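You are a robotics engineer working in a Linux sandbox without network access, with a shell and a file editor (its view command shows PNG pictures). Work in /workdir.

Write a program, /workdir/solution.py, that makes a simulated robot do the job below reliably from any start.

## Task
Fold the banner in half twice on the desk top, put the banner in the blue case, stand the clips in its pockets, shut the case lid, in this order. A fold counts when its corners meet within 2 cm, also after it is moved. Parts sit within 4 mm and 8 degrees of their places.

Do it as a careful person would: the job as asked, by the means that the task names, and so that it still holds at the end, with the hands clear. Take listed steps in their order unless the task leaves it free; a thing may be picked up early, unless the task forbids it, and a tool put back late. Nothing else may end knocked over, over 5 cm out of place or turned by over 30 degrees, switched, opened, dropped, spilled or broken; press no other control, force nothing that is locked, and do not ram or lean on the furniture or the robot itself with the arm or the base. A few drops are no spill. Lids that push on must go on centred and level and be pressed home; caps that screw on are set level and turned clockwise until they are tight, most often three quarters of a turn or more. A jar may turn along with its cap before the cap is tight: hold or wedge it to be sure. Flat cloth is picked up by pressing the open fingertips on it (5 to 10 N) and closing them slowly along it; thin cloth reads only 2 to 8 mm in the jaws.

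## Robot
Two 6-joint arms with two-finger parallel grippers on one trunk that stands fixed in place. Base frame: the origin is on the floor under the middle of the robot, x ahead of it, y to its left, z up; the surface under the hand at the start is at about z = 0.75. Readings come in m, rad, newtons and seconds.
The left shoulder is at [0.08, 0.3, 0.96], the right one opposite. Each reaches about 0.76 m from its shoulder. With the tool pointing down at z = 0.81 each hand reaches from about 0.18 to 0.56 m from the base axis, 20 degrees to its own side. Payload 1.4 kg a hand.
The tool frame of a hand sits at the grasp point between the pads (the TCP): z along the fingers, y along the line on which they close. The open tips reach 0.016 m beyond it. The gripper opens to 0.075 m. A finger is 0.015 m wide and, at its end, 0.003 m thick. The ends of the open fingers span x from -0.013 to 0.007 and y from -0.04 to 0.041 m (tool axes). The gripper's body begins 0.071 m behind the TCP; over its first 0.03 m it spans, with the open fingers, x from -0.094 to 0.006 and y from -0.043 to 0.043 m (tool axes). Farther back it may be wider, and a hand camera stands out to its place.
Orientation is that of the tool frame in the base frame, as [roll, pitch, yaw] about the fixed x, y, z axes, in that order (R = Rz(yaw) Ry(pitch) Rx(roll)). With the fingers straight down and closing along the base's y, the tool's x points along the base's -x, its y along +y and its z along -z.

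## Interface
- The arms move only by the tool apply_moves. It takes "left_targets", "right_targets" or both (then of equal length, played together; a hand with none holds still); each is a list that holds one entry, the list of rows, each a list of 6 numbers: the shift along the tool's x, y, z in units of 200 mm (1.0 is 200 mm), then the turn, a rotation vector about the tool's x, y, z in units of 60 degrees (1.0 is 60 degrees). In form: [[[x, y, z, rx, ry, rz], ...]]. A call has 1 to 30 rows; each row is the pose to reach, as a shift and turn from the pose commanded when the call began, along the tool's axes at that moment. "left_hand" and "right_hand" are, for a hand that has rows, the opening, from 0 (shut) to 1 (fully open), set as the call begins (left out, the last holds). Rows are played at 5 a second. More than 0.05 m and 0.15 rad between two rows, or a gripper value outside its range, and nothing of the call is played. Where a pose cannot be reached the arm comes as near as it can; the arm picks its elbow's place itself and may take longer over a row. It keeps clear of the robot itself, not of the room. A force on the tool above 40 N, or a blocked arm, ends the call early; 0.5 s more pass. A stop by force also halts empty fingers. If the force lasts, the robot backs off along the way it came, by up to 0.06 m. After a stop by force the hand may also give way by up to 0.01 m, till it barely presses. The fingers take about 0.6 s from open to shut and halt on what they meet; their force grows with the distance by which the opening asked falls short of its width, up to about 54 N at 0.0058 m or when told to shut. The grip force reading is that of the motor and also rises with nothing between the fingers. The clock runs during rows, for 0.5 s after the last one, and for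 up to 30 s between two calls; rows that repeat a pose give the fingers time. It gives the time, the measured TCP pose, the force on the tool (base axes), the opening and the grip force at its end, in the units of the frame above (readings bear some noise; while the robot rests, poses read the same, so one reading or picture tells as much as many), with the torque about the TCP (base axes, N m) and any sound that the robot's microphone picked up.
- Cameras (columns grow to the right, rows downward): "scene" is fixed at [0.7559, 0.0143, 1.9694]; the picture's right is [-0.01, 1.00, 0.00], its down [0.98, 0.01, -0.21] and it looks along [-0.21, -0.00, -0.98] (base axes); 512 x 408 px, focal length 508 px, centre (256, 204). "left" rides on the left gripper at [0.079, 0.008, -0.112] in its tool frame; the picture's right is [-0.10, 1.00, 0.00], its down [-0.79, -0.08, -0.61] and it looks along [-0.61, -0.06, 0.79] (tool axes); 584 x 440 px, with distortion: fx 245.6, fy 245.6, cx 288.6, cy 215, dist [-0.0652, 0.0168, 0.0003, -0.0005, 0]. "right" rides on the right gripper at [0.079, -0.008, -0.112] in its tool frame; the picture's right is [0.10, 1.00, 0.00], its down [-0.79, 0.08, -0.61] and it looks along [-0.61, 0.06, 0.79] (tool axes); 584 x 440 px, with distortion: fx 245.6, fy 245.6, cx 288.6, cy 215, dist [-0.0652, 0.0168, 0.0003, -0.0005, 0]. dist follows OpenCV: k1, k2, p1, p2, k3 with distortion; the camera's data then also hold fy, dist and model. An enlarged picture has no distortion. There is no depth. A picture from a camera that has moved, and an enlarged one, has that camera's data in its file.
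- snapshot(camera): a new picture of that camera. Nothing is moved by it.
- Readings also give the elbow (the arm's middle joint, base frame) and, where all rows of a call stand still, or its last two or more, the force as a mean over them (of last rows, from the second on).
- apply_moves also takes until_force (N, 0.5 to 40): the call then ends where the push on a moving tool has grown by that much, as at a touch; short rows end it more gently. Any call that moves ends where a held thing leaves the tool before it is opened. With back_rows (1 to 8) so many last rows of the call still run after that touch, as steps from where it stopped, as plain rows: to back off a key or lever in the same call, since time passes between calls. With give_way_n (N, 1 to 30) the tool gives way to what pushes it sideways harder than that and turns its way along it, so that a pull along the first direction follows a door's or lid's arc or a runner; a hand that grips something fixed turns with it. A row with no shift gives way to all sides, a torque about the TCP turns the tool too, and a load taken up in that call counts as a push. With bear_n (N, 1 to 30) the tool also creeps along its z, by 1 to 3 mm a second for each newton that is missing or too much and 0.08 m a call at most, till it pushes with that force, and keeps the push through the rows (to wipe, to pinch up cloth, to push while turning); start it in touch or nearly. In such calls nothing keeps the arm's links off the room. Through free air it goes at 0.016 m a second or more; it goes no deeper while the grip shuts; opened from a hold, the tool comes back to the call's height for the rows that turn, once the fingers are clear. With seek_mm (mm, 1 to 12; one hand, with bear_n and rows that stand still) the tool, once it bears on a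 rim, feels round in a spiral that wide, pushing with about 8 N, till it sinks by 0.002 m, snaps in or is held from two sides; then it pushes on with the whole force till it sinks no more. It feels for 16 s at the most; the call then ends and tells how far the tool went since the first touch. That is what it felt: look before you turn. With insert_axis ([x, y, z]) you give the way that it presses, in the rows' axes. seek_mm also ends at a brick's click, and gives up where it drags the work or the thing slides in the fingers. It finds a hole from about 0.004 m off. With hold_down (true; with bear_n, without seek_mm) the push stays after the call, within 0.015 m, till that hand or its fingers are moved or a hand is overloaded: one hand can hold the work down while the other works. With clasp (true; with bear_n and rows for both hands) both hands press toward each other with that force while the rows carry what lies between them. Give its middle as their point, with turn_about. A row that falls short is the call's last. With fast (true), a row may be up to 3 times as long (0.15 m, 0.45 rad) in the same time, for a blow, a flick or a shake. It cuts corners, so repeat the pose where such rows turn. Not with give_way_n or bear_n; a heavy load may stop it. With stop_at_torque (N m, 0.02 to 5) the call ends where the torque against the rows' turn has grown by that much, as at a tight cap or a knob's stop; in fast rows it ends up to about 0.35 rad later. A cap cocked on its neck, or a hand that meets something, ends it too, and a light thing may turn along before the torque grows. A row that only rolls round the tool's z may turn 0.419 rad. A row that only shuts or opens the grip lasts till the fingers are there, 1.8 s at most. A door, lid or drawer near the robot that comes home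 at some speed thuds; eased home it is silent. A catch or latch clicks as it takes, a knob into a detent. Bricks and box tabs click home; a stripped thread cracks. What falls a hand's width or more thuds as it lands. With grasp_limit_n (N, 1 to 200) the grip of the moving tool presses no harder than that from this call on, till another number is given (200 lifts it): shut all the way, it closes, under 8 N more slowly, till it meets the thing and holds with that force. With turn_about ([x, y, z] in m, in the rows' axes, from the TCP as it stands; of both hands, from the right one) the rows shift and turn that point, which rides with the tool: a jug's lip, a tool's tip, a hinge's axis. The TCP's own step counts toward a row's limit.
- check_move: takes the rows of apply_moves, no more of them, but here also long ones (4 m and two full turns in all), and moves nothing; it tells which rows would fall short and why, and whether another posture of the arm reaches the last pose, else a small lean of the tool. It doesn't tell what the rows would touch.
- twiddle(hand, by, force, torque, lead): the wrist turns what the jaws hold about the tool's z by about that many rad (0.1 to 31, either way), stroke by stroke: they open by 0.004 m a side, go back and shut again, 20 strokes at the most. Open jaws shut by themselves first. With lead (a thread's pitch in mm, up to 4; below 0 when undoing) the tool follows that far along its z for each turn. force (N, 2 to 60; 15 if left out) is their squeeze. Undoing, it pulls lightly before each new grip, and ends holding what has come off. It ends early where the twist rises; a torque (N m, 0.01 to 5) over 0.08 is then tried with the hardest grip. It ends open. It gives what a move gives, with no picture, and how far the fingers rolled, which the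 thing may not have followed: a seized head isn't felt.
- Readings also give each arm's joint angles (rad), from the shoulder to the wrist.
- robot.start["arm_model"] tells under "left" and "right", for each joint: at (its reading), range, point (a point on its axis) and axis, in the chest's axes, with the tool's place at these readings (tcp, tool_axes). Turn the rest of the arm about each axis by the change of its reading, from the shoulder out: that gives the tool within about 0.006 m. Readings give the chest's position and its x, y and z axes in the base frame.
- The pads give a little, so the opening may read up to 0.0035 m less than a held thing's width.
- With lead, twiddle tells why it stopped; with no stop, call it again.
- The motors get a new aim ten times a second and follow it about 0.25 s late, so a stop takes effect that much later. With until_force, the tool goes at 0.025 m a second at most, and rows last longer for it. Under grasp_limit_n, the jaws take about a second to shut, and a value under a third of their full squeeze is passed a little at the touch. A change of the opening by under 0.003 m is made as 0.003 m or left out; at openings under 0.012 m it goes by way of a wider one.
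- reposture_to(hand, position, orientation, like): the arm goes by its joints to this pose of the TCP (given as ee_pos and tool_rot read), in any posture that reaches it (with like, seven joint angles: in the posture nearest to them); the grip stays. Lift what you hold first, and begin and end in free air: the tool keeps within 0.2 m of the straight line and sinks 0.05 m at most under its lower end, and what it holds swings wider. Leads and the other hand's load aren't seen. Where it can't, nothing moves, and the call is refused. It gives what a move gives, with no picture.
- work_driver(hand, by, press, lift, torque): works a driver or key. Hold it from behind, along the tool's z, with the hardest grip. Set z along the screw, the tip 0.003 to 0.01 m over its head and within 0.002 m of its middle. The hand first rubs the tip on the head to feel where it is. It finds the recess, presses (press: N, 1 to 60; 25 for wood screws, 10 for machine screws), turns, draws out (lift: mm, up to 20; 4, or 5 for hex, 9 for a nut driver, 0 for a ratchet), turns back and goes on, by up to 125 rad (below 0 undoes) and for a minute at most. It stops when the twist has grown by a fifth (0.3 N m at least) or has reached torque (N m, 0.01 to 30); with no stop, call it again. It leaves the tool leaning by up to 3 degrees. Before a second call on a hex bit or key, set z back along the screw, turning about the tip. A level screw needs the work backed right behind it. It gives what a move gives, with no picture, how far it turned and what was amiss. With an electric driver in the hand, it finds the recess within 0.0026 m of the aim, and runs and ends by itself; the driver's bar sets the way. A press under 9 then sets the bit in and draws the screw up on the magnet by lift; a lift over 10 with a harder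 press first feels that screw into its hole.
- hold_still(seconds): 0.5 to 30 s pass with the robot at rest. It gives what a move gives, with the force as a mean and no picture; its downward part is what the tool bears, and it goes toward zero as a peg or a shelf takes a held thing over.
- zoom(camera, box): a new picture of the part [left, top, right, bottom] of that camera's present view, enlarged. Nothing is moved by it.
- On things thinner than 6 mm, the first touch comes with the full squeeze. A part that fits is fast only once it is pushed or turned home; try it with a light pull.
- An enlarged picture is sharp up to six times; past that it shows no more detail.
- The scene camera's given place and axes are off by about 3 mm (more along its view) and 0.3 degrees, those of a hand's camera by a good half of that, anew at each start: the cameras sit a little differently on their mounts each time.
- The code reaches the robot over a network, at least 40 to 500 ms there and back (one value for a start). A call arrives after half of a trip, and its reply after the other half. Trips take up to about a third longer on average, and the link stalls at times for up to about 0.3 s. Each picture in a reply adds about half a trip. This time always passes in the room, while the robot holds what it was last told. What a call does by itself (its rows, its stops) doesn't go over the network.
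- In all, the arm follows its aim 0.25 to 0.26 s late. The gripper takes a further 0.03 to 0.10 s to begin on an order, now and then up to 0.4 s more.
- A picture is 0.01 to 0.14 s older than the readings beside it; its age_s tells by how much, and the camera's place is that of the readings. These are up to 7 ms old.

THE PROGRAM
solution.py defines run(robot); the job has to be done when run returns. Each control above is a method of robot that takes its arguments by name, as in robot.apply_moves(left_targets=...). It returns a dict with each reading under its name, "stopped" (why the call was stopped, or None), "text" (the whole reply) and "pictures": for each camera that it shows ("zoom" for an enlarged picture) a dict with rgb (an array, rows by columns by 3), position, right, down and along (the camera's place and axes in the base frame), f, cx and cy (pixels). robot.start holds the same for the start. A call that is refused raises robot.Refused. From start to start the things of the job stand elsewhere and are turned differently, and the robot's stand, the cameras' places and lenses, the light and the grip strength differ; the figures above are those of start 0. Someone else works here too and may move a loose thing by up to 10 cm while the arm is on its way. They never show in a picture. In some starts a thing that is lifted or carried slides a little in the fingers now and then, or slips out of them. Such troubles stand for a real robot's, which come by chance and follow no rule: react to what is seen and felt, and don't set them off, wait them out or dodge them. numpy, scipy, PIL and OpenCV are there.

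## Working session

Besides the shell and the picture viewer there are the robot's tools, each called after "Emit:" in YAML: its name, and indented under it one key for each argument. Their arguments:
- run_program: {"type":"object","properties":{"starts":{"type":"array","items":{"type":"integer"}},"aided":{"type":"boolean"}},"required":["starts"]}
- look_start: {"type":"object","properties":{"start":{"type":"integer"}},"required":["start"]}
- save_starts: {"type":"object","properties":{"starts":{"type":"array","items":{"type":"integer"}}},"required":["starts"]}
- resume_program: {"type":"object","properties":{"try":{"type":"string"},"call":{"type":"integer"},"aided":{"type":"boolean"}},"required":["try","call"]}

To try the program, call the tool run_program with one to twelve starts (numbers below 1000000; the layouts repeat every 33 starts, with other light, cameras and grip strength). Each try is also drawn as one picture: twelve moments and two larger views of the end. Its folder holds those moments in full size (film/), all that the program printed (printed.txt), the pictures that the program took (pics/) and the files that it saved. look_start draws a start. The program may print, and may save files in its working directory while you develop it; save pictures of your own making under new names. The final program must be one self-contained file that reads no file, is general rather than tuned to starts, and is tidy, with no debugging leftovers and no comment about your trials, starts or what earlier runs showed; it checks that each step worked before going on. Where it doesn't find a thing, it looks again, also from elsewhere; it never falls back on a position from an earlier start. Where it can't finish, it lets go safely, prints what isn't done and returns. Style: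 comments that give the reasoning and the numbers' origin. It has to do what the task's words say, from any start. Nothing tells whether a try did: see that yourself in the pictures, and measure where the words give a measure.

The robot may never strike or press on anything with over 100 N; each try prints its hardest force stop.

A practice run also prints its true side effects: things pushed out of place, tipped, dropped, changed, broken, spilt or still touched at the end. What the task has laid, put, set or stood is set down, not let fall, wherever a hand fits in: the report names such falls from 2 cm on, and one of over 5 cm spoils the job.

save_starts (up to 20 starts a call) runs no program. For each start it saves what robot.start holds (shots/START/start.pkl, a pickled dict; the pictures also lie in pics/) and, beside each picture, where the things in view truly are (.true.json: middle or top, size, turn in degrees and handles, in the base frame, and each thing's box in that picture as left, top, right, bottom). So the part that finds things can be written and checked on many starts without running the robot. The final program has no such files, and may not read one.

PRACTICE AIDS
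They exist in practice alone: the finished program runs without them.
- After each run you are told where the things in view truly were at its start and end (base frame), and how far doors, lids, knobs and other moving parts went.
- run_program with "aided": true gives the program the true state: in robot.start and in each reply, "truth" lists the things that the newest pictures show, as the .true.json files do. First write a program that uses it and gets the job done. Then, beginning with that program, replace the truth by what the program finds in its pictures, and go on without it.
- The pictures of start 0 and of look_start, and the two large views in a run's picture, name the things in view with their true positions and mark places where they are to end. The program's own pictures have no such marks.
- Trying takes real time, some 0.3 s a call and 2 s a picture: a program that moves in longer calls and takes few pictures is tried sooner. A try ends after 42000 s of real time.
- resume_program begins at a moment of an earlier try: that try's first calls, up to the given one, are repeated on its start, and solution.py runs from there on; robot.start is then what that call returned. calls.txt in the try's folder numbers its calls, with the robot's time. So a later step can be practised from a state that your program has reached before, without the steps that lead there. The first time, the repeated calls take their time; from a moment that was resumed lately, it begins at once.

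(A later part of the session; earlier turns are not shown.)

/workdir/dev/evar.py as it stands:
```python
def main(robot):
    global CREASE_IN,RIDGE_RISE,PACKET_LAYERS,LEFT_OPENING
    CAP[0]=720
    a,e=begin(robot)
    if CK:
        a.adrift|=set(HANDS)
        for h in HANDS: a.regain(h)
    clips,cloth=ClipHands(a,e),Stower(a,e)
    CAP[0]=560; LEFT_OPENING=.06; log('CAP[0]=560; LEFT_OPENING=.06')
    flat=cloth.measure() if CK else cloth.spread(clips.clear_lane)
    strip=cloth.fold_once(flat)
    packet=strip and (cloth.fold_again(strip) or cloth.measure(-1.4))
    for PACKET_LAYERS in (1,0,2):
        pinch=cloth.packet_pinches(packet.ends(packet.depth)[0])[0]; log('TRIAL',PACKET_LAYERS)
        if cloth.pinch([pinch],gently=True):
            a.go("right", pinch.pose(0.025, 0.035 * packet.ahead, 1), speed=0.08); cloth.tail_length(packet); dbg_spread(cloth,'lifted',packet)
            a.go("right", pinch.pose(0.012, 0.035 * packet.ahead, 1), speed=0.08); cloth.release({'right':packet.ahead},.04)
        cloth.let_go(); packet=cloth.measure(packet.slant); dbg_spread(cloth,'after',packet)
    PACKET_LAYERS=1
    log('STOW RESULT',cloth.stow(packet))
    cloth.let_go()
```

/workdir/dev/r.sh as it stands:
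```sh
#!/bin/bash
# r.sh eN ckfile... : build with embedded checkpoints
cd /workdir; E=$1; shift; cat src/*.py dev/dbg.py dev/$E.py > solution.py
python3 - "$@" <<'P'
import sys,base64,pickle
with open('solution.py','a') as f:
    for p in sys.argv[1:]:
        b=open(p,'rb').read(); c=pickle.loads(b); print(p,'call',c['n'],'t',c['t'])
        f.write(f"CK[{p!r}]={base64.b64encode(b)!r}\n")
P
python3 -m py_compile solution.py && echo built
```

```bash
cd /workdir && ls && wc -l src/*.py && cat dev/v.sh && cat dev/b.sh && cat dev/e25.tpl && cat dev/e26.py
```

```text
__pycache__
dev
old
pics
runs
shots
solution.py
src
src_v1
src_v10
src_v2
src_v3
src_v4
src_v5
src_v6
src_v7
src_v8
src_v9
start0
v
   398 src/10_motion.py
   109 src/20_pictures.py
   132 src/25_fitting.py
    72 src/27_models.py
   174 src/30_bannerview.py
    62 src/35_clipview.py
   170 src/40_eyes.py
    91 src/45_calibration.py
    98 src/48_crew.py
   302 src/50_cloth.py
   256 src/55_spread.py
   223 src/60_fold.py
    94 src/65_stow.py
   266 src/70_clips.py
   106 src/80_lid.py
    31 src/90_run.py
  2584 total
#!/bin/bash
# v.sh template "python statements" ck
cd /workdir; python3 - "$1" "$2" <<'P'
import sys
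open('dev/evar.py','w').write(open(f'dev/{sys.argv[1]}.tpl').read().replace('VARIANT',sys.argv[2]+f'; log({sys.argv[2]!r})'))
P
dev/r.sh evar ${3-runs/031_start7/ck_flat.pkl}
#!/bin/bash
cd /workdir; cat src/*.py dev/dbg.py dev/$1.py > solution.py; python3 -m py_compile solution.py && echo built
def main(robot):
    global CREASE_IN,RIDGE_RISE,RIDGE_DRAG
    CAP[0]=720
    a,e=begin(robot)
    if CK:
        a.adrift|=set(HANDS)
        for h in HANDS: a.regain(h)
    clips,cloth=ClipHands(a,e),Stower(a,e)
    VARIANT
    flat=cloth.measure() if CK else cloth.spread(clips.clear_lane)
    strip=cloth.fold_once(flat)
    grip=strip and cloth.fold_again(strip)
    if grip: log('STOW RESULT',cloth.stow(grip))
    cloth.let_go()
def main(robot):
    CAP[0]=760
    _job(robot)
```

```bash
cd /workdir && cat src/60_fold.py
```

```text
# ---------------------------------------------------------------------------------------------
# Folding
# ---------------------------------------------------------------------------------------------

OVERDRAW = 0.03  # the folded banner is drawn on by this much while it is laid down, which pulls it straight
CREASE_IN = 0.009  # the fingers' middle keeps this far inside the crease, so that they take it and not the upper layer alone
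RIDGE_RISE = 0.005  # of the fingertips over the flat cloth, which they must not drag along
RIDGE_DRAG = 0.025  # each millimetre that the pleat is dragged gathers about 1.4 mm more cloth into the ridge's open end
RIDGE_INSETS = {"left": 0.012, "right": 0.018}  # of the hands' places from the ridge's ends
# Shut on a ridge, the jaws read 1.7 to 2 mm for its outer layer or the crease, 3 mm for both layers, 12 mm if its top is flat.
RIDGE_GAPS = {"left": (0.0011, 0.007), "right": (0.0024, 0.007)}
SLIDING_GAP = 0.018  # loose round the packet's crease, yet too narrow for it to fall over
LEANS = np.arange(0, 0.76, 0.15)


class Astride:
    """A way for a hand to stand astride a ridge of the cloth, this far along the ridge's lane.

    Two hands on one ridge are so near each other that they have to tilt apart along it and to lean to their own sides.
    """

    def __init__(self, hand, ridge, ahead, opening, tilt, lean):
        self.hand, self.ridge, self.ahead, self.opening, self.tilt = hand, ridge, ahead, opening, tilt
        self.axes = yawed(ridge.slant) @ turn([-SIDE[hand] * lean, 0, 0]) @ tool(0, tilt)
        # The right hand takes the ridge first, and by leaning would twist it.
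        self.cost = (3 if hand == "right" else 1) * lean + 0.4 * abs(tilt)
        self.height = RIDGE_RISE

    def pose(self, height, shut=0.0, back=0.0):
        """The pose with the lowest corner of the fingertips this far above the desk, once they have shut by that share."""
        corner = (1 - shut) * self.opening / 2 * abs(self.axes[2, 1]) + 0.007 * abs(self.axes[2, 0])
        return at(self.ridge.point(self.ahead - back), height + corner) - TIP * self.axes[:, 2], self.axes


class Folder(Spreader):
    """Each fold: pinch a pleat at both ends of its line and lift it, so that the halves hang down alike, then lay them down.

    The corners are never gripped: they hang free and trail side by side.
    """

    def drawing_up(self, grasp, lane):
        """Stations that let the hanging halves down before the desk's edge, draw them up over it and round into a lane.

        Set down on the desk's top instead, the lower half's edge would often be tucked under.
        """
        drop, inside = grasp.drop, np.sign(lane.slant) * (grasp.span / 2 + PLEAT_INSET)
        pivot = lane.point(-OVERDRAW, inside)
        slants = np.linspace(0, lane.slant, 1 + int(np.ceil(abs(lane.slant) / 0.3)))
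        arc = [Lane(pivot - inside * across(heading(slant)), slant) for slant in slants]
        brink = self.edge - arc[0].origin[0]
        # Where the gap before the desk is narrow, the hands lean away from the robot's beam.
        lean = 10 * max(0.0, BEAM_X + 0.045 - self.edge + self.overhang)
        over = [(brink - self.overhang, drop + 0.04, lean), (brink - self.overhang, drop - 0.04, lean), (brink + 0.3 * drop, drop - 0.045)]
        # The heights follow the curve in which a dragged cloth hangs.
        down = [(0.82 * drop - OVERDRAW / 2, 0.42 * drop), (drop - 0.012, 0.025), (drop, 0.012)]
        return ([(arc[0], *station) for station in over] + [(way, 0.58 * drop, 0.68 * drop) for way in arc]
                + [(lane, *station) for station in down])

    def best_fold_lane(self, grasp, lanes, onward, least=np.inf):
        def hardest(lane):
            stations = self.drawing_up(grasp, lane)
            return stations[-1], stations[-3], stations[-4]

        return self.best_lane(grasp, lanes, hardest, onward, least)

    def lay_folded(self, grasp, lane):
        """Lift the pleat that both hands hold and lay the halves down in the lane. Returns whether they held on."""
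        arms, stations = self.arms, self.drawing_up(grasp, lane)
        # Up on the spot at first, so that neither half is rolled over on the desk.
        spot = self.hands_lane()
        if not (self.hang(grasp, Lane(spot.origin, 0.3 * spot.slant), 0, 0.8 * grasp.drop, 0.12)
                and self.hang(grasp, *stations[0][:3]) and self.carry([arms.aim], wait=5)):
            return False
        dbg_halves(self, 'still', stations[0][0])
        return self.carry([grasp.poses(*station) for station in stations[1:]], 0.1)

    def fold_once(self, sheet):
        """Long side onto long side. Returns the strip if the corners meet, else None."""
        best, least = None, np.inf
        onward = lru_cache(None)(lambda lane: np.mean([pinching_cost(self.ridge_grips(Lane(lane.origin + off, 0.0), SHORT / 2)) for off in (-0.01, 0.01)]))
        lanes = self.lanes((LONG, LONG), SHORT / 2, [0.0], (0.035, 0.06, 0.09, 0.12))
        for pinches in islice(self.pairs(sheet.on_sides(SHORT / 2), ON_FLAT, PLEAT), 8):
            grasp = Grasp.of(pinches, SHORT / 2 - PLEAT_HEIGHT)
            lane, cost = self.best_fold_lane(grasp, lanes, onward, least - pinching_cost(pinches))
            if lane:
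                best, least = (pinches, grasp, lane), cost + pinching_cost(pinches)
        log('plan', best and ([(mm(p.tip.place), round(np.degrees(p.yaw)), p.tilt) for p in best[0]], mm(best[2].origin)), round(least, 1))
        laid = best and self.pinch(best[0], flat=True) and max(map(self.arms.gap, HANDS)) < RIDGE_GAPS["left"][1] and self.lay_folded(*best[1:])
        if laid:
            dbg_halves(self, 'down', best[2])
            self.release(dict.fromkeys(HANDS, best[2].ahead), 0.04)
        self.let_go()
        strip = laid and self.measure()
        dbg_fold(self, 1, strip, LONG, SHORT / 2)
        return strip if strip and strip.is_neat(LONG, SHORT / 2) else None

    def ways_astride(self, hand, ridge, ahead, opening, tilts, leans):
        """Those that the arm can make, best first."""
        def is_possible(pose):
            return (joint_room(hand, *pose) > 0.08 and off_trunk(hand, pose) > TRUNK_ROOM and off_desk(hand, pose) > 0.008
                    and self.case.clearance(hand, pose, walls=False) > 0.03)

        ways = [Astride(hand, ridge, ahead, opening, tilt, lean) for tilt, lean in product(tilts, leans)]
        return sorted((way for way in ways if is_possible(way.pose(RIDGE_RISE, 1)) and is_possible(way.pose(0.035))), key=lambda way: way.cost)

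    def ridge_grips(self, strip, depth):
        """The best pleat at the middle of a strip's crease and the two hands' ways to take its ridge; empty if there are none."""
        crease = strip.ends(depth + PLEAT_INSET - CREASE_IN)[0]
        pleats = [p for p in self.pinch_choices("left", crease, ON_FLAT, MIDDLE)
                  if abs(p.yaw) < 1 and joint_room("left", *p.pose(0.02, RIDGE_DRAG * strip.ahead)) > 0.08]
        # The pleat's slack takes up the first 4 mm of the drag.
        ridge = Lane(strip.point(RIDGE_DRAG - 0.004), strip.slant)
        rights = [(right, arm_spheres("right", right.pose(RIDGE_RISE, 1)))
                  for right in self.ways_astride("right", ridge, RIDGE_INSETS["right"], ON_FLAT, LEANS, LEANS[:5])]
        lefts = [(left, [arm_spheres("left", left.pose(*stage)) for stage in ((RIDGE_RISE, 1), (0.03, 0), (0.09, 0))])
                 for left in self.ways_astride("left", ridge, depth - RIDGE_INSETS["left"], ON_FLAT, (-0.3, -0.15, 0, 0.15), LEANS)]
        pairs = [[right, left] for (right, holding), (left, coming) in product(rights, lefts)
                 if all(between_spheres(holding, stage) > ARM_ROOM + 0.005 for stage in coming)]
        return pleats[:1] + min(pairs, key=pinching_cost) if pleats and pairs else []

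    def raise_ridge(self, pleat):
        """Pinch the pleat and drag it away from the open side. Returns whether it was held all the way.

        The strip's halves swing in behind it, and push up a ridge of both layers right across.
        """
        drag = -RIDGE_DRAG * pleat.tip.inward
        raised_it = self.pinch([pleat], flat=True) and not self.arms.go(
            "left", *(pleat.pose(pleat.floor + rise, drag, 1) for rise in (0.02, 0.008)), speed=0.05) and self.holds("left")
        if raised_it:
            self.release({"left": np.zeros(2)}, 0.04)
        self.let_go()
        return raised_it

    def take_ridge(self, astride):
        """Shut the fingers on the ridge just above the flat cloth: pressing, they would slide the upper layer over the lower."""
        arms, hand = self.arms, astride.hand
        if self.travel({hand: astride.pose(0.035)}, {hand: astride.opening}, 0.11, wait=1):
            return False
        arms.settle([hand], 0.003, 2)
        dbg_hover(self, hand); log('   hover', hand[0], mm(arms.pose(hand)[0] - arms.aim[hand][0]))
        # The desk is felt for, as the hand's height is known to no better than a centimetre.
        for height in np.arange(0.014, -0.03, -0.005):
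            if arms.go(hand, astride.pose(height), speed=0.1):
                return False
            lag = arms.pose(hand)[0][2] - arms.aim[hand][0][2]
            if lag > 0.007:
                break
        astride.height = height + lag + RIDGE_RISE
        arms.go(hand, astride.pose(astride.height), speed=0.05)
        arms.settle([hand], 0.0015, 3)
        dbg_hover(self, hand); log('   risen', mm(astride.height), mm(arms.pose(hand)[0] - arms.aim[hand][0]))
        return self.shut_on(astride, (1 / 3, 2 / 3, 1))

    def shut_on(self, astride, shares):
        """Returns whether the fingers have all that they should between them."""
        arms, hand = self.arms, astride.hand
        for shut in shares:
            arms.play({hand: [astride.pose(astride.height, shut)]}, {hand: (1 - shut) * astride.opening}, wait=int(shut == 1),
                      grasp_limit_n=30, despite=("left the tool",))
        dbg_hover(self, hand); log('   shut', mm(arms.pose(hand)[0] - arms.aim[hand][0]), arms.gap(hand))
        return RIDGE_GAPS[hand][0] < arms.gap(hand) < RIDGE_GAPS[hand][1]

    def crease_grip(self, grasp, lane):
        """The right hand's best way to stand astride the middle of the packet's crease, tilted to pass the lid; or None."""
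        crease = Lane(lane.point(grasp.drop, grasp.lefts["right"] - RIDGE_INSETS["right"]), lane.slant + np.pi / 2)
        return next(iter(self.ways_astride("right", crease, SHORT / 4, SLIDING_GAP, LEANS[3:], LEANS[:4])), None)

    def ease_of_stowing(self, grasp, lane):
        """What it costs to take the packet by its crease and to steer it into the case, where it lies in a lane."""
        grip = self.crease_grip(grasp, lane)
        aside = lane.point(grasp.drop)[0] - self.case.place[0] - BAY_X
        return grip.cost + 2 * abs(lane.slant + np.pi / 2) + 5 * abs(aside) if grip else np.inf

    def slide_along(self, grip, lane):
        """Let go of the packet, the right hand staying astride its crease and moving to the middle. Returns whether it got there.

        The crease then still stands upright and can be taken with all its layers. Once it has fallen over, any pinch shifts them.
        """
        arms = self.arms
        self.release({"left": lane.ahead}, 0.04)
        self.park(["left"])
        start = grip.pose(grip.height, back=grip.ahead - RIDGE_INSETS["right"])
        if arms.go("right", start, speed=0.06) or arms.grip({"right": SLIDING_GAP}, wait=2, despite=("left the tool",)):
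            return False
        dbg_hover(self, 'right'); dbg_spread(self, 'opened', lane)
        return not arms.go("right", grip.pose(grip.height), speed=0.04, wait=2)

    def looks_folded(self, lane):
        """Whether the packet's corners lie together, or cannot be seen for the hand at its crease."""
        low, high = lane.origin - 0.17, lane.origin + 0.17
        view = BannerView(self.eyes.desk(low, high), low, high)
        if not view.found or not view.seen[lane.local(view.line - lane.origin)[:, 0] < OVERDRAW + 0.08].all():
            dbg_view(view, self); dbg_spread(self, 'FOLD2 unseen', lane)
            return True
        packet = Sheet(view, lane.slant, fingertips(self.arms.pose("right"))[:2] + 0.028 * lane.ahead)
        dbg_fold(self, 2, packet, SHORT / 2, LONG / 2, 0.012)
        return packet.is_neat(SHORT / 2, LONG / 2, 0.012)

    def fold_again(self, strip):
        """One end of the strip onto the other. If the corners meet, returns the right hand's stance at the crease, else None.

        From above, the fingers would catch only the upper layer at the open side. So the pleat is begun at the crease,
        where the layers are one, and stands right across before the hands take it.
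        """
        grips = self.ridge_grips(strip, strip.depth)
        if not grips:
            return None
        pleat, right, left = grips
        axes = {"left": tool(np.pi / 2, min(left.tilt, max(right.tilt, 0.45) - 0.75)), "right": tool(np.pi / 2, max(right.tilt, 0.45))}
        grasp = Grasp(axes, dict.fromkeys(HANDS, 0.0), LONG / 2 - PLEAT_HEIGHT).spanning(left.ahead - right.ahead)
        lanes = self.lanes((SHORT / 2, SHORT / 2), LONG / 2, np.arange(-1.5, -0.5, 0.15), (0.04, 0.07, 0.1))
        lane, cost = self.best_fold_lane(grasp, lanes, lambda lane: self.ease_of_stowing(grasp, lane))
        log('plan', pleat.tilt, mm(right.ridge.point(right.ahead)), [(round(k.tilt, 2), round(float(np.arcsin(k.axes[2, 1])), 2)) for k in (left, right)], lane and (mm(lane.origin), round(lane.slant, 2)), round(cost, 1))
        laid = lane and self.raise_ridge(pleat)
        dbg_keel(self, 'ridge', strip)
        if laid and self.take_ridge(right) and self.take_ridge(left) and self.lay_folded(grasp, lane):
            dbg_halves(self, 'down', lane)
            grip = self.crease_grip(grasp, lane)
            grip.height = right.height
            if self.slide_along(grip, lane) and self.looks_folded(lane):
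                return grip
        self.let_go()
        return None
```

```bash
cd /workdir && cat src/65_stow.py src/90_run.py
```

```text
# ---------------------------------------------------------------------------------------------
# Putting the banner in the case
# ---------------------------------------------------------------------------------------------

STOW_HEIGHT = 0.108
TAIL = 0.18  # how much of the packet trails behind the fingers
TAIL_Y = 0.097  # where the packet's corners come to lie: it is 0.21 m long, in a case of 0.25 m


class Stower(Folder):
    """Takes the packet by the middle of its crease, all layers together, and draws it into the case."""

    def way_in(self, grip):
        """Poses that draw the packet over the wall and down to the floor.

        The hand stays high till the tail has dropped off the rim: lower, the tail would stand up against the wall and flip over.
        It keeps the tilt of its grip, as a tilt would steer the cloth aside.
        """
        case = self.case
        axes = yawed(case.yaw) @ turn([0.2, 0, 0]) @ tool(0, grip.tilt)
        start, rest = case.local(fingertips(grip.pose(0)))[1], TAIL_Y - TAIL
        stations = [(max(start - 0.06, 0.18), 0.075), (0.14, STOW_HEIGHT), (CASE_INSIDE - 0.92 * TAIL, STOW_HEIGHT),
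                    (rest + 0.01, 0.06), (rest, 0.028), (rest, CASE_FLOOR + 0.012)]
        return [(case.point([BAY_X, y, height]) - TIP * axes[:, 2], axes) for y, height in stations]

    def draw_in(self, grip):
        if not self.eyes.check_case(self.case):
            self.eyes.find_case(self.eyes.scene())
        if self.shut_on(grip, [1]) and not self.arms.go("right", *self.way_in(grip), speed=[0.1] * 2 + [0.06] * 4) and self.holds("right"):
            dbg_hover(self, 'right'); dbg_spread(self, 'inside', Lane(self.case.place, 0))
            self.release({"right": -0.4 * across(heading(self.case.yaw))}, 0.04)

    def look_at_case(self):
        """The banner in the case and beside it, and its outline in the case's frame."""
        self.locate_case()
        low, high = self.case.place - 0.16, self.case.place + [0.16, 0.28]
        view = BannerView(self.eyes.desk(low, high), low, high, 0.008)
        return view, (view.line - self.case.place) @ yawed(self.case.yaw)[:2, :2]

    def is_stowed(self):
        """Whether the banner lies within the walls and clear of the pockets, with its layers still on one another.

        The hand looks from above, as the wall may hide the corners from the scene camera.
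        """
        case = self.case
        self.travel({"right": looking_pose("right", case.point([-0.05, 0.03, 0.17]), case.point([BAY_X, 0.03, 0]))}, wait=2)
        camera = self.eyes.from_hand("right")
        change, _, match = self.eyes.register(camera, camera.position, [0.006] * 3 + [0.02] * 3, (14, 8, 4, 3))
        view = BannerView(self.eyes.without_lid(camera.moved(change, camera.position)), case.place - 0.16, case.place + 0.16, CASE_FLOOR + 0.002)
        self.park()
        dbg_view(view, self)
        if not view.found:
            return False
        packet, outline = Sheet(view, case.yaw - np.pi / 2), (view.line - case.place) @ yawed(case.yaw)[:2, :2]
        log('STOWED x', mm([outline[:, 0].min(), outline[:, 0].max()]), 'y', mm([outline[:, 1].min(), outline[:, 1].max()]), dbg_print(packet), round(match, 2), mm(change))
        dbg_fold(self, 3, packet, SHORT / 2, LONG / 2 - 0.01, 0.015)
        return (outline[:, 0].min() > DIVIDER_X[0] - 0.006 and np.abs(outline).max() < CASE_HALF + 0.006
                and packet.extent[0] > LONG / 2 - 0.05 and abs(packet.extent[1] - SHORT / 2) < 0.025)

    def take_out(self):
        """Lift the banner back onto the desk if any of it is in the case. Returns whether it was."""
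        for attempt in range(4):
            view, outline = self.look_at_case()
            if np.abs(outline).max(1).min(initial=1) > CASE_HALF + 0.01:
                return attempt > 0
            # The hand fits in the middle of the bay, and beside the case.
            x, y, _ = np.moveaxis(self.case.local(view.chart.points), -1, 0)
            free = (abs(x - 0.015) < 0.05) & (abs(y) < 0.06) | (abs(x) < 0.08) & (y > CASE_HALF + 0.07)
            depth = ndimage.distance_transform_edt(view.mask) * free
            place, ahead = view.chart.points[np.unravel_index(depth.argmax(), depth.shape)][:2], heading(self.case.yaw)
            tip = Tip.side(place - PLEAT_INSET * ahead, ahead)
            if depth.max() > 0 and self.pinch([Pinch("right", tip, self.case.yaw, 0.3, ON_TIP)], flat=True):
                self.arms.go("right", upright("right", at(place - 0.05 * ahead, 0.36), self.case.yaw))
            self.let_go()
        raise Trouble("the banner lies badly in the case and would not come out")

    def stow(self, grip):
        """Returns whether the packet is in the case. If it is not, the banner is on the desk."""
        self.draw_in(grip)
        if not self.holds("right") and self.is_stowed():
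            return True
        self.let_go()
        self.take_out()
        return False

    def pack(self, make_room):
        """Spread, fold twice and stow. Whichever of these goes wrong, the banner is spread out anew."""
        while True:
            sheet = self.spread(make_room)
            self.locate_case()
            strip = self.fold_once(sheet)
            grip = strip and self.fold_again(strip)
            if grip and self.stow(grip):
                return
# ---------------------------------------------------------------------------------------------
# The job
# ---------------------------------------------------------------------------------------------


def get_ready(crew):
    """Clear the scene camera's view, find the case, and learn from it how far off arms and cameras are."""
    arms = crew.arms
    arms.follow({hand: [raised(arms.aim[hand], 0.04), PARKED[hand]] for hand in HANDS}, 0.4)
    crew.locate_case()
    calibrate(crew.eyes)


def run(robot):
    arms = Arms(robot)
    eyes = Eyes(robot, arms)
    cloth, clips, lid = Stower(arms, eyes), ClipHands(arms, eyes), LidHand(arms, eyes)
    steps = [("find the case", lambda: get_ready(cloth)),
             ("fold the banner twice and put it in the case", lambda: cloth.pack(clips.clear_lane)),
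             ("stand the clips in the pockets", clips.stand_clips),
             ("shut the lid", lid.shut_lid)]
    for number, (_, step) in enumerate(steps):
        try:
            step()
        except (Trouble, robot.Refused) as trouble:
            print(f"Stopped, as {trouble}. Not done: " + "; ".join(name for name, _ in steps[number:]) + ".")
            with suppress(Trouble, robot.Refused):
                if eyes.case:
                    cloth.let_go()
            return
    print("The banner is folded and in the case, the clips stand in the pockets, and the lid is shut.")
```

```bash
cd /workdir && cat src/10_motion.py
```

```text
import re
from contextlib import suppress
from copy import copy
from functools import lru_cache
from itertools import chain, islice, product

import numpy as np
import cv2
from scipy import ndimage
from scipy.optimize import least_squares
from scipy.spatial.transform import Rotation

# ---------------------------------------------------------------------------------------------
# Geometry of the arms
# ---------------------------------------------------------------------------------------------

HANDS = ("left", "right")
SIDE = {"left": 1.0, "right": -1.0}
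OTHER = {"left": "right", "right": "left"}
DESK_Z = 0.75
TIP = 0.016  # the fingertips reach this far beyond the TCP
FULL_GAP = 0.075
ROW_TIME, LONGEST_ROW = 0.2, 0.125
UP = np.array([0.0, 0.0, 1.0])
POINTING_DOWN = np.diag([-1.0, 1.0, -1.0])

# Link sizes and joint ranges, read off robot.start["arm_model"].
ARM_ROOT = {hand: np.array([0.06, 0.3 * SIDE[hand]]) for hand in HANDS}
SHOULDER_OUT, SHOULDER_Z = 0.02, 0.96
UPPER_ARM, FOREARM, WRIST_LINK, ELBOW_ZERO = 0.264, 0.2523, 0.074, 0.240
WRIST_TO_TCP = np.array([0.0437, 0.0, 0.1664])
JOINT_LOW = np.array([-2.58, -1.536, 0.30, -1.536, -1.536, -2.059])
JOINT_HIGH = np.array([2.58, 2.059, 3.054, 1.536, 1.536, 2.059])
# Where there is a choice the elbow is kept bent: stretched, its friction can read as a force of 40 N on the tool.
ELBOW_BENT = 0.58
MOST_TWIST = 1.92  # of the hand's yaw from the arm's own direction: the last joint's range, less a margin
# Friction stops each joint short of its command; this is four fifths of that angle, so as not to overshoot.
JOINT_DRAG = np.radians([0.25, 1.0, 0.8, 0.6, 0.35, 0.6])
# Spheres (x, y, z, radius in the tool's axes) round wrist, gripper, fingers and camera, sized from pictures.
HAND_SPHERES = np.array([[-0.044, 0, -0.166, 0.045], [-0.044, 0, -0.115, 0.052], [-0.04, 0.035, -0.07, 0.035],
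                         [-0.04, -0.035, -0.07, 0.035], [-0.02, 0.035, -0.03, 0.022], [-0.02, -0.035, -0.03, 0.022],
                         [-0.003, 0.025, 0.004, 0.012], [-0.003, -0.025, 0.004, 0.012], [0.035, 0, -0.125, 0.022],
                         [0.079, 0, -0.112, 0.025]])
# The robot refuses poses that it reckons too near to itself; these margins cover how its reckoning differs from the spheres.
ARM_ROOM, TRUNK_ROOM = 0.02, 0.015
# Reasons for a stop that a sticking joint can also set off.
FALSE_ALARMS = ("arm was blocked", "fell short")


class Trouble(Exception):
    """A step failed in a way that the program cannot mend."""


def unit(v):
    return np.asarray(v, float) / (np.linalg.norm(v) + 1e-12)


def norm(v):
    return float(np.linalg.norm(v))


def wrap(angle, period=2 * np.pi):
    return (angle + period / 2) % period - period / 2


def bearing(v):
    return float(np.arctan2(v[1], v[0]))


def heading(angle):
    return np.array([np.cos(angle), np.sin(angle)])


def across(v):
    """The plane vector v turned a quarter turn to the left."""
    return np.array([-v[1], v[0]])


def at(xy, height):
    """The point this high above the desk."""
    return np.array([xy[0], xy[1], DESK_Z + height])


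def turn(rotvec):
    return cv2.Rodrigues(np.asarray(rotvec, float))[0]


def yawed(yaw):
    return turn(UP * yaw)


def turn_between(a, b):
    """Rotation vector, in base axes, that takes orientation a to b."""
    return Rotation.from_matrix(b @ a.T).as_rotvec()


def tool(yaw, tilt=0.0, toward=None):
    """Fingers down, closing across the direction yaw, then swung out by tilt toward a bearing."""
    toward = yaw if toward is None else toward
    axis = np.array([np.sin(toward), -np.cos(toward), 0.0])
    return turn(axis * tilt) @ turn(UP * yaw) @ POINTING_DOWN


def outward(hand, point):
    """The bearing of a point as seen from the arm's first joint."""
    return bearing(np.asarray(point)[:2] - ARM_ROOT[hand])


def joints_for(hand, position, axes):
    """Inverse kinematics: the six joint angles, and by how far (m) the pose is beyond the stretched arm."""
    wrist = position - axes @ WRIST_TO_TCP
    swing = outward(hand, wrist)
    local = turn(-UP * swing) @ axes
    sideways = np.arcsin(np.clip(local[1, 2], -1, 1))
    pitch = np.arctan2(local[0, 2], local[2, 2]) % (2 * np.pi)
    roll = bearing(((turn([0, pitch, 0]) @ turn([-sideways, 0, 0])).T @ local)[:, 0])
    out = norm(wrist[:2] - ARM_ROOT[hand]) - SHOULDER_OUT - WRIST_LINK * np.sin(pitch)
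    up = wrist[2] - SHOULDER_Z - WRIST_LINK * np.cos(pitch)
    span = np.hypot(out, up)
    bend = np.arccos(np.clip((span**2 - UPPER_ARM**2 - FOREARM**2) / (2 * UPPER_ARM * FOREARM), -1, 1))
    shoulder = np.arctan2(out, up) - np.arctan2(FOREARM * np.sin(bend), UPPER_ARM + FOREARM * np.cos(bend))
    elbow = bend + ELBOW_ZERO
    joints = np.array([swing, shoulder, elbow, wrap(pitch - shoulder - elbow), sideways, roll])
    return joints, max(0.0, span - UPPER_ARM - FOREARM)


def pose_for(hand, joints):
    """Forward kinematics."""
    swing, shoulder, elbow, wrist, sideways, roll = joints
    slopes = np.array([shoulder, shoulder + elbow - ELBOW_ZERO, shoulder + elbow + wrist])
    links = np.array([UPPER_ARM, FOREARM, WRIST_LINK])
    centre = np.append(ARM_ROOT[hand] + heading(swing) * (SHOULDER_OUT + links @ np.sin(slopes)),
                       SHOULDER_Z + links @ np.cos(slopes))
    axes = turn(UP * swing) @ turn([0, slopes[2], 0]) @ turn([-sideways, 0, 0]) @ turn(UP * roll)
    return centre + axes @ WRIST_TO_TCP, axes


def jacobian(hand, joints):
    """Shift and turn of the tool (rows) for each joint (columns)."""
    position, axes = pose_for(hand, joints)
    nudged = [pose_for(hand, joints + 1e-5 * step) for step in np.eye(6)]
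    return np.array([np.append(p - position, turn_between(axes, r)) for p, r in nudged]).T / 1e-5


def joint_room(hand, position, axes, elbow=ELBOW_BENT):
    """How far (rad) the joint nearest to a limit stays from it at this pose; below 0 if out of reach."""
    joints, beyond = joints_for(hand, position, axes)
    return float(min(*(joints - JOINT_LOW), *(JOINT_HIGH - joints), joints[2] - elbow)) - 10 * beyond


def blend(a, b, share):
    return a[0] + (b[0] - a[0]) * share, turn(turn_between(a[1], b[1]) * share) @ a[1]


def stride(a, b):
    """The distance between two poses; as in a row's limits, 3 rad count as a metre."""
    return max(norm(b[0] - a[0]), norm(turn_between(a[1], b[1])) / 3)


def within_reach(hand, pose, elbow=0.0):
    """The pose, with the fingers swung outward as far as it takes to keep the joints off their limits."""
    point, axes = pose
    pivot = np.append(-across(heading(outward(hand, point))), 0)
    best, most = pose, -np.inf
    for tilt in np.arange(0, 1.2, 0.03):
        leaning = turn(pivot * tilt) @ axes
        room = joint_room(hand, point, leaning, elbow)
        if room > 0.05:
            return point, leaning
        if room > most + 0.01:
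            best, most = (point, leaning), room
    return best


def swung(hand, a, b, share):
    """A pose between a and b on an arc round the arm's root, on which no joint turns the long way round."""
    polar = [np.array([outward(hand, p), norm(p[:2] - ARM_ROOT[hand]), p[2]]) for p, _ in (a, b)]
    swing, radius, z = polar[0] + share * (polar[1] - polar[0])
    joints = [joints_for(hand, *pose)[0] for pose in (a, b)]
    axes = pose_for(hand, joints[0] + share * (joints[1] - joints[0]))[1]
    return np.append(ARM_ROOT[hand] + radius * heading(swing), z), axes


def arm_spheres(hand, pose):
    """Middles and radii of spheres that hold the arm from the middle of the upper arm on."""
    point, axes = pose
    swing, shoulder, elbow, wrist = joints_for(hand, point, axes)[0][:4]

    def along(slope):
        return np.append(np.sin(slope) * heading(swing), np.cos(slope))

    joint = np.append(ARM_ROOT[hand] + SHOULDER_OUT * heading(swing), SHOULDER_Z) + UPPER_ARM * along(shoulder)
    forearm = joint + np.outer(np.linspace(0, FOREARM, 5), along(shoulder + elbow - ELBOW_ZERO))
    motor = point - axes @ WRIST_TO_TCP + 0.055 * along(shoulder + elbow + wrist - np.pi / 2)
    middles = np.vstack([forearm, motor, point + HAND_SPHERES[:, :3] @ axes.T, joint - 0.1 * along(shoulder)])
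    return middles, np.concatenate([[0.065] + [0.05] * 4, [0.042], HAND_SPHERES[:, 3], [0.045]])


def between_spheres(some, others):
    return float((np.linalg.norm(some[0][:, None] - others[0], axis=-1) - some[1][:, None] - others[1]).min())


def between_arms(poses):
    """How far the two arms stay from each other."""
    return between_spheres(*(arm_spheres(hand, poses[hand]) for hand in HANDS))


def off_trunk(hand, pose):
    """How far the hand stays from the beam that carries the arms, whose size is that which check_move keeps off."""
    middles, radii = arm_spheres(hand, pose)
    return float((np.linalg.norm(np.maximum(np.abs(middles) - [0.166, 0.44, 0.871], 0), axis=1) - radii).min())


def off_desk(hand, pose):
    """How far the gripper's body and the camera stay above the desk."""
    middles, radii = arm_spheres(hand, pose)
    return float((middles[:, 2] - radii)[radii >= 0.025].min() - DESK_Z)


def yaw_of(axes):
    """The yaw that tool() was given, for a tool that leans by less than a quarter turn."""
    lean = np.cross(axes[:, 2], -UP)
    return bearing(turn(unit(lean) * np.arccos(np.clip(-axes[2, 2], -1, 1))) @ -axes[:, 0])


def upright(hand, point, yaw=None, room=0.15):
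    """The pose at a point with the fingers as near to vertical as the reach allows."""
    point, out = np.array(point, float), outward(hand, point)
    yaw = out if yaw is None else out + np.clip(wrap(yaw - out), -1.8, 1.8)
    poses = [(point, tool(yaw, tilt, out)) for tilt in np.arange(0, 1.6, 0.04)]
    rooms = [min(joint_room(hand, *pose), room) for pose in poses]
    return poses[int(np.argmax(rooms))]


def fingertips(pose):
    return pose[0] + TIP * pose[1][:, 2]


def fingertips_at(hand, point, axes):
    """The pose with the fingertips at a point, its axes turned and swung outward no more than the joints require."""
    out = outward(hand, point)
    twist = wrap(yaw_of(axes) - out)
    axes = yawed(np.clip(twist, -MOST_TWIST, MOST_TWIST) - twist) @ axes
    best, most = None, -np.inf
    for tilt in np.arange(0, 1.6, 0.04):
        leaning = turn(np.append(-across(heading(out)), 0) * tilt) @ axes
        pose = point - TIP * leaning[:, 2], leaning
        room = joint_room(hand, *pose)
        if room > 0.11:
            return pose
        if room > most + 0.01:
            best, most = pose, room
    return best


def both_at(places, axes):
    """Poses for both hands' fingertips at these places, leaning apart as far as the arms need room."""
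    pivot = np.append(across(unit((places["left"] - places["right"])[:2])), 0)
    best, most = None, -np.inf
    for lean in np.arange(0, 0.71, 0.1):
        poses = {hand: fingertips_at(hand, places[hand], turn(pivot * lean * SIDE[hand]) @ axes[hand]) for hand in HANDS}
        room = between_arms(poses)
        if room > ARM_ROOM:
            return poses
        if room > most:
            best, most = poses, room
    return best


class Arms:
    """Moves the hands to true poses in the base frame, making up for the joints' zero errors and friction."""

    def __init__(self, robot):
        self.robot = robot
        self.state = robot.start
        self.zero_error = {hand: np.zeros(6) for hand in HANDS}
        self.sent, self.aim, self.lead = {}, {}, {}
        self.clicks, self.adrift = 0, set()
        for hand in HANDS:
            self.take_reading_as_aim(hand)

    def reading(self, hand):
        axes = Rotation.from_euler("xyz", self.state[hand + "_tool_rot"]).as_matrix()
        return np.array(self.state[hand + "_ee_pos"]), axes

    def joints(self, hand):
        return joints_for(hand, *self.reading(hand))[0] + self.zero_error[hand]

    def pose(self, hand):
        return pose_for(hand, self.joints(hand))

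    def gap(self, hand):
        return self.state[hand + "_finger_gap"]

    def set_zero_error(self, hand, zero_error):
        self.aim[hand] = pose_for(hand, joints_for(hand, *self.aim[hand])[0] + zero_error - self.zero_error[hand])
        self.zero_error[hand] = zero_error

    def take_reading_as_aim(self, hand):
        self.sent[hand], self.aim[hand], self.lead[hand] = self.reading(hand), self.pose(hand), np.zeros(6)

    def regain(self, hand):
        """Rows count from the commanded pose, which is only roughly known after a stop: this sets it anew, in free air."""
        if hand in self.adrift:
            point, axes = self.sent[hand]
            with suppress(self.robot.Refused):
                self.state = self.robot.reposture_to(hand=hand, position=point.tolist(), like=list(self.state[hand + "_joint angles"]),
                                                     orientation=Rotation.from_matrix(axes).as_euler("xyz").tolist())
                self.adrift.remove(hand)

    def _commands(self, hand, poses):
        """The poses to ask for: each joint's command leads by its drag in the direction in which it moves."""
        commands, before = [], joints_for(hand, *self.aim[hand])[0]
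        for pose in poses:
            joints, lead = joints_for(hand, *pose)[0], self.lead[hand]
            self.lead[hand] = np.clip(lead + 3 * (joints - before), np.minimum(lead, -JOINT_DRAG), np.maximum(lead, JOINT_DRAG))
            commands.append(pose_for(hand, np.clip(joints + self.lead[hand] - self.zero_error[hand], JOINT_LOW, JOINT_HIGH)))
            before = joints
        return commands

    def _play(self, rows, gaps=None, **options):
        """One call of apply_moves. Returns why it ended early, if it did."""
        commands = {hand: self._commands(hand, poses) for hand, poses in rows.items()}
        for hand, poses in commands.items():
            origin, axes = self.sent[hand]
            options[hand + "_targets"] = [[
                (axes.T @ (p - origin) / 0.2).tolist() + (axes.T @ turn_between(axes, r) / (np.pi / 3)).tolist()
                for p, r in poses]]
            if max(map(stride, [self.sent[hand]] + poses, poses)) > 0.049:
                options["fast"] = True
        for hand, gap in (gaps or {}).items():
            options[hand + "_hand"] = float(np.clip(gap / FULL_GAP, 0, 1))
        self.state = self.robot.apply_moves(**options)
        self.clicks += "click" in self.state["text"]
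        stopped = self.state["stopped"]
        short = re.search(r"out of reach.*?row (\d+)", self.state["text"])
        if short and not stopped:
            stopped = f"fell short in row {short[1]}"
        for hand in HANDS if stopped else ():
            # A stop also makes an idle hand's present place its command.
            self.take_reading_as_aim(hand)
            self.adrift.add(hand)
        for hand in () if stopped else rows:
            self.sent[hand], self.aim[hand] = commands[hand][-1], rows[hand][-1]
        return stopped

    def follow(self, paths, speed=0.2, gaps=None, wait=0, **options):
        """Move the hands in step through their waypoints; speed is in m/s, or a list with one for each leg."""
        legs = len(next(iter(paths.values())))
        rows = {hand: [] for hand in paths}
        for leg, pace in enumerate(np.broadcast_to(speed, legs)):
            ends = {hand: (path[leg - 1] if leg else self.aim[hand], path[leg]) for hand, path in paths.items()}
            count = max(1, int(np.ceil(max(stride(*pair) for pair in ends.values()) / (ROW_TIME * pace))))
            shares = np.arange(1, count + 1) / count
            if leg == legs - 1 and pace > 0.15:
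                shares = np.insert(shares, -1, 1 - 0.25 / count)  # a gentle stop, as the wrist trails
            for hand, pair in ends.items():
                rows[hand] += [within_reach(hand, blend(*pair, share)) for share in shares]
        return self.play(rows, gaps, wait, **options)

    def play(self, rows, gaps=None, wait=0, despite=FALSE_ALARMS, **options):
        """Any number of rows; a hand that has fewer waits for the other. A stop for a reason in despite is passed over once."""
        count = max(map(len, rows.values())) + wait
        steps = {hand: [self.aim[hand]] for hand in rows}
        for index in range(count):
            ends = {hand: (steps[hand][-1], poses[min(index, len(poses) - 1)]) for hand, poses in rows.items()}
            parts = 1 + int(max(stride(*pair) for pair in ends.values()) / LONGEST_ROW)
            for hand, pair in ends.items():
                steps[hand] += [blend(*pair, part / parts) for part in range(1, parts + 1)]
        for first in range(1, len(next(iter(steps.values()))), 30):
            stopped = self._play({hand: poses[first:first + 30] for hand, poses in steps.items()}, gaps, **options)
            row = re.search(r"in row (\d+)", stopped or "")
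            if row and any(reason in stopped for reason in despite):
                rest = {hand: poses[min(first + int(row[1]), len(poses)) - 1:] for hand, poses in steps.items()}
                return self.play(rest, gaps, despite=(), **options)
            if stopped:
                return stopped
        return None

    def go(self, hand, *waypoints, gap=None, **options):
        return self.follow({hand: list(waypoints)}, gaps=None if gap is None else {hand: gap}, **options)

    def grip(self, gaps, **options):
        return self.play({hand: [self.aim[hand]] for hand in gaps}, gaps, **options)

    def settle(self, hands, tolerance=0.001, tries=4):
        """Nudge the joints' commands till the hands, which must be free of contact, rest at their aims."""
        for _ in range(tries):
            off = [hand for hand in hands if stride(self.pose(hand), self.aim[hand]) > tolerance]
            if not off:
                return
            for hand in off:
                miss = joints_for(hand, *self.aim[hand])[0] - self.joints(hand)
                way = np.sign(miss)
                # A joint sticks till its command is a whole drag ahead; what it already has of that counts.
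                lead = way * np.maximum(way * (self.lead[hand] + miss), 0.8 * JOINT_DRAG)
                self.lead[hand] = np.where(np.abs(miss) > 0.001, lead, self.lead[hand])
            self.play({hand: [self.aim[hand]] for hand in off})
```

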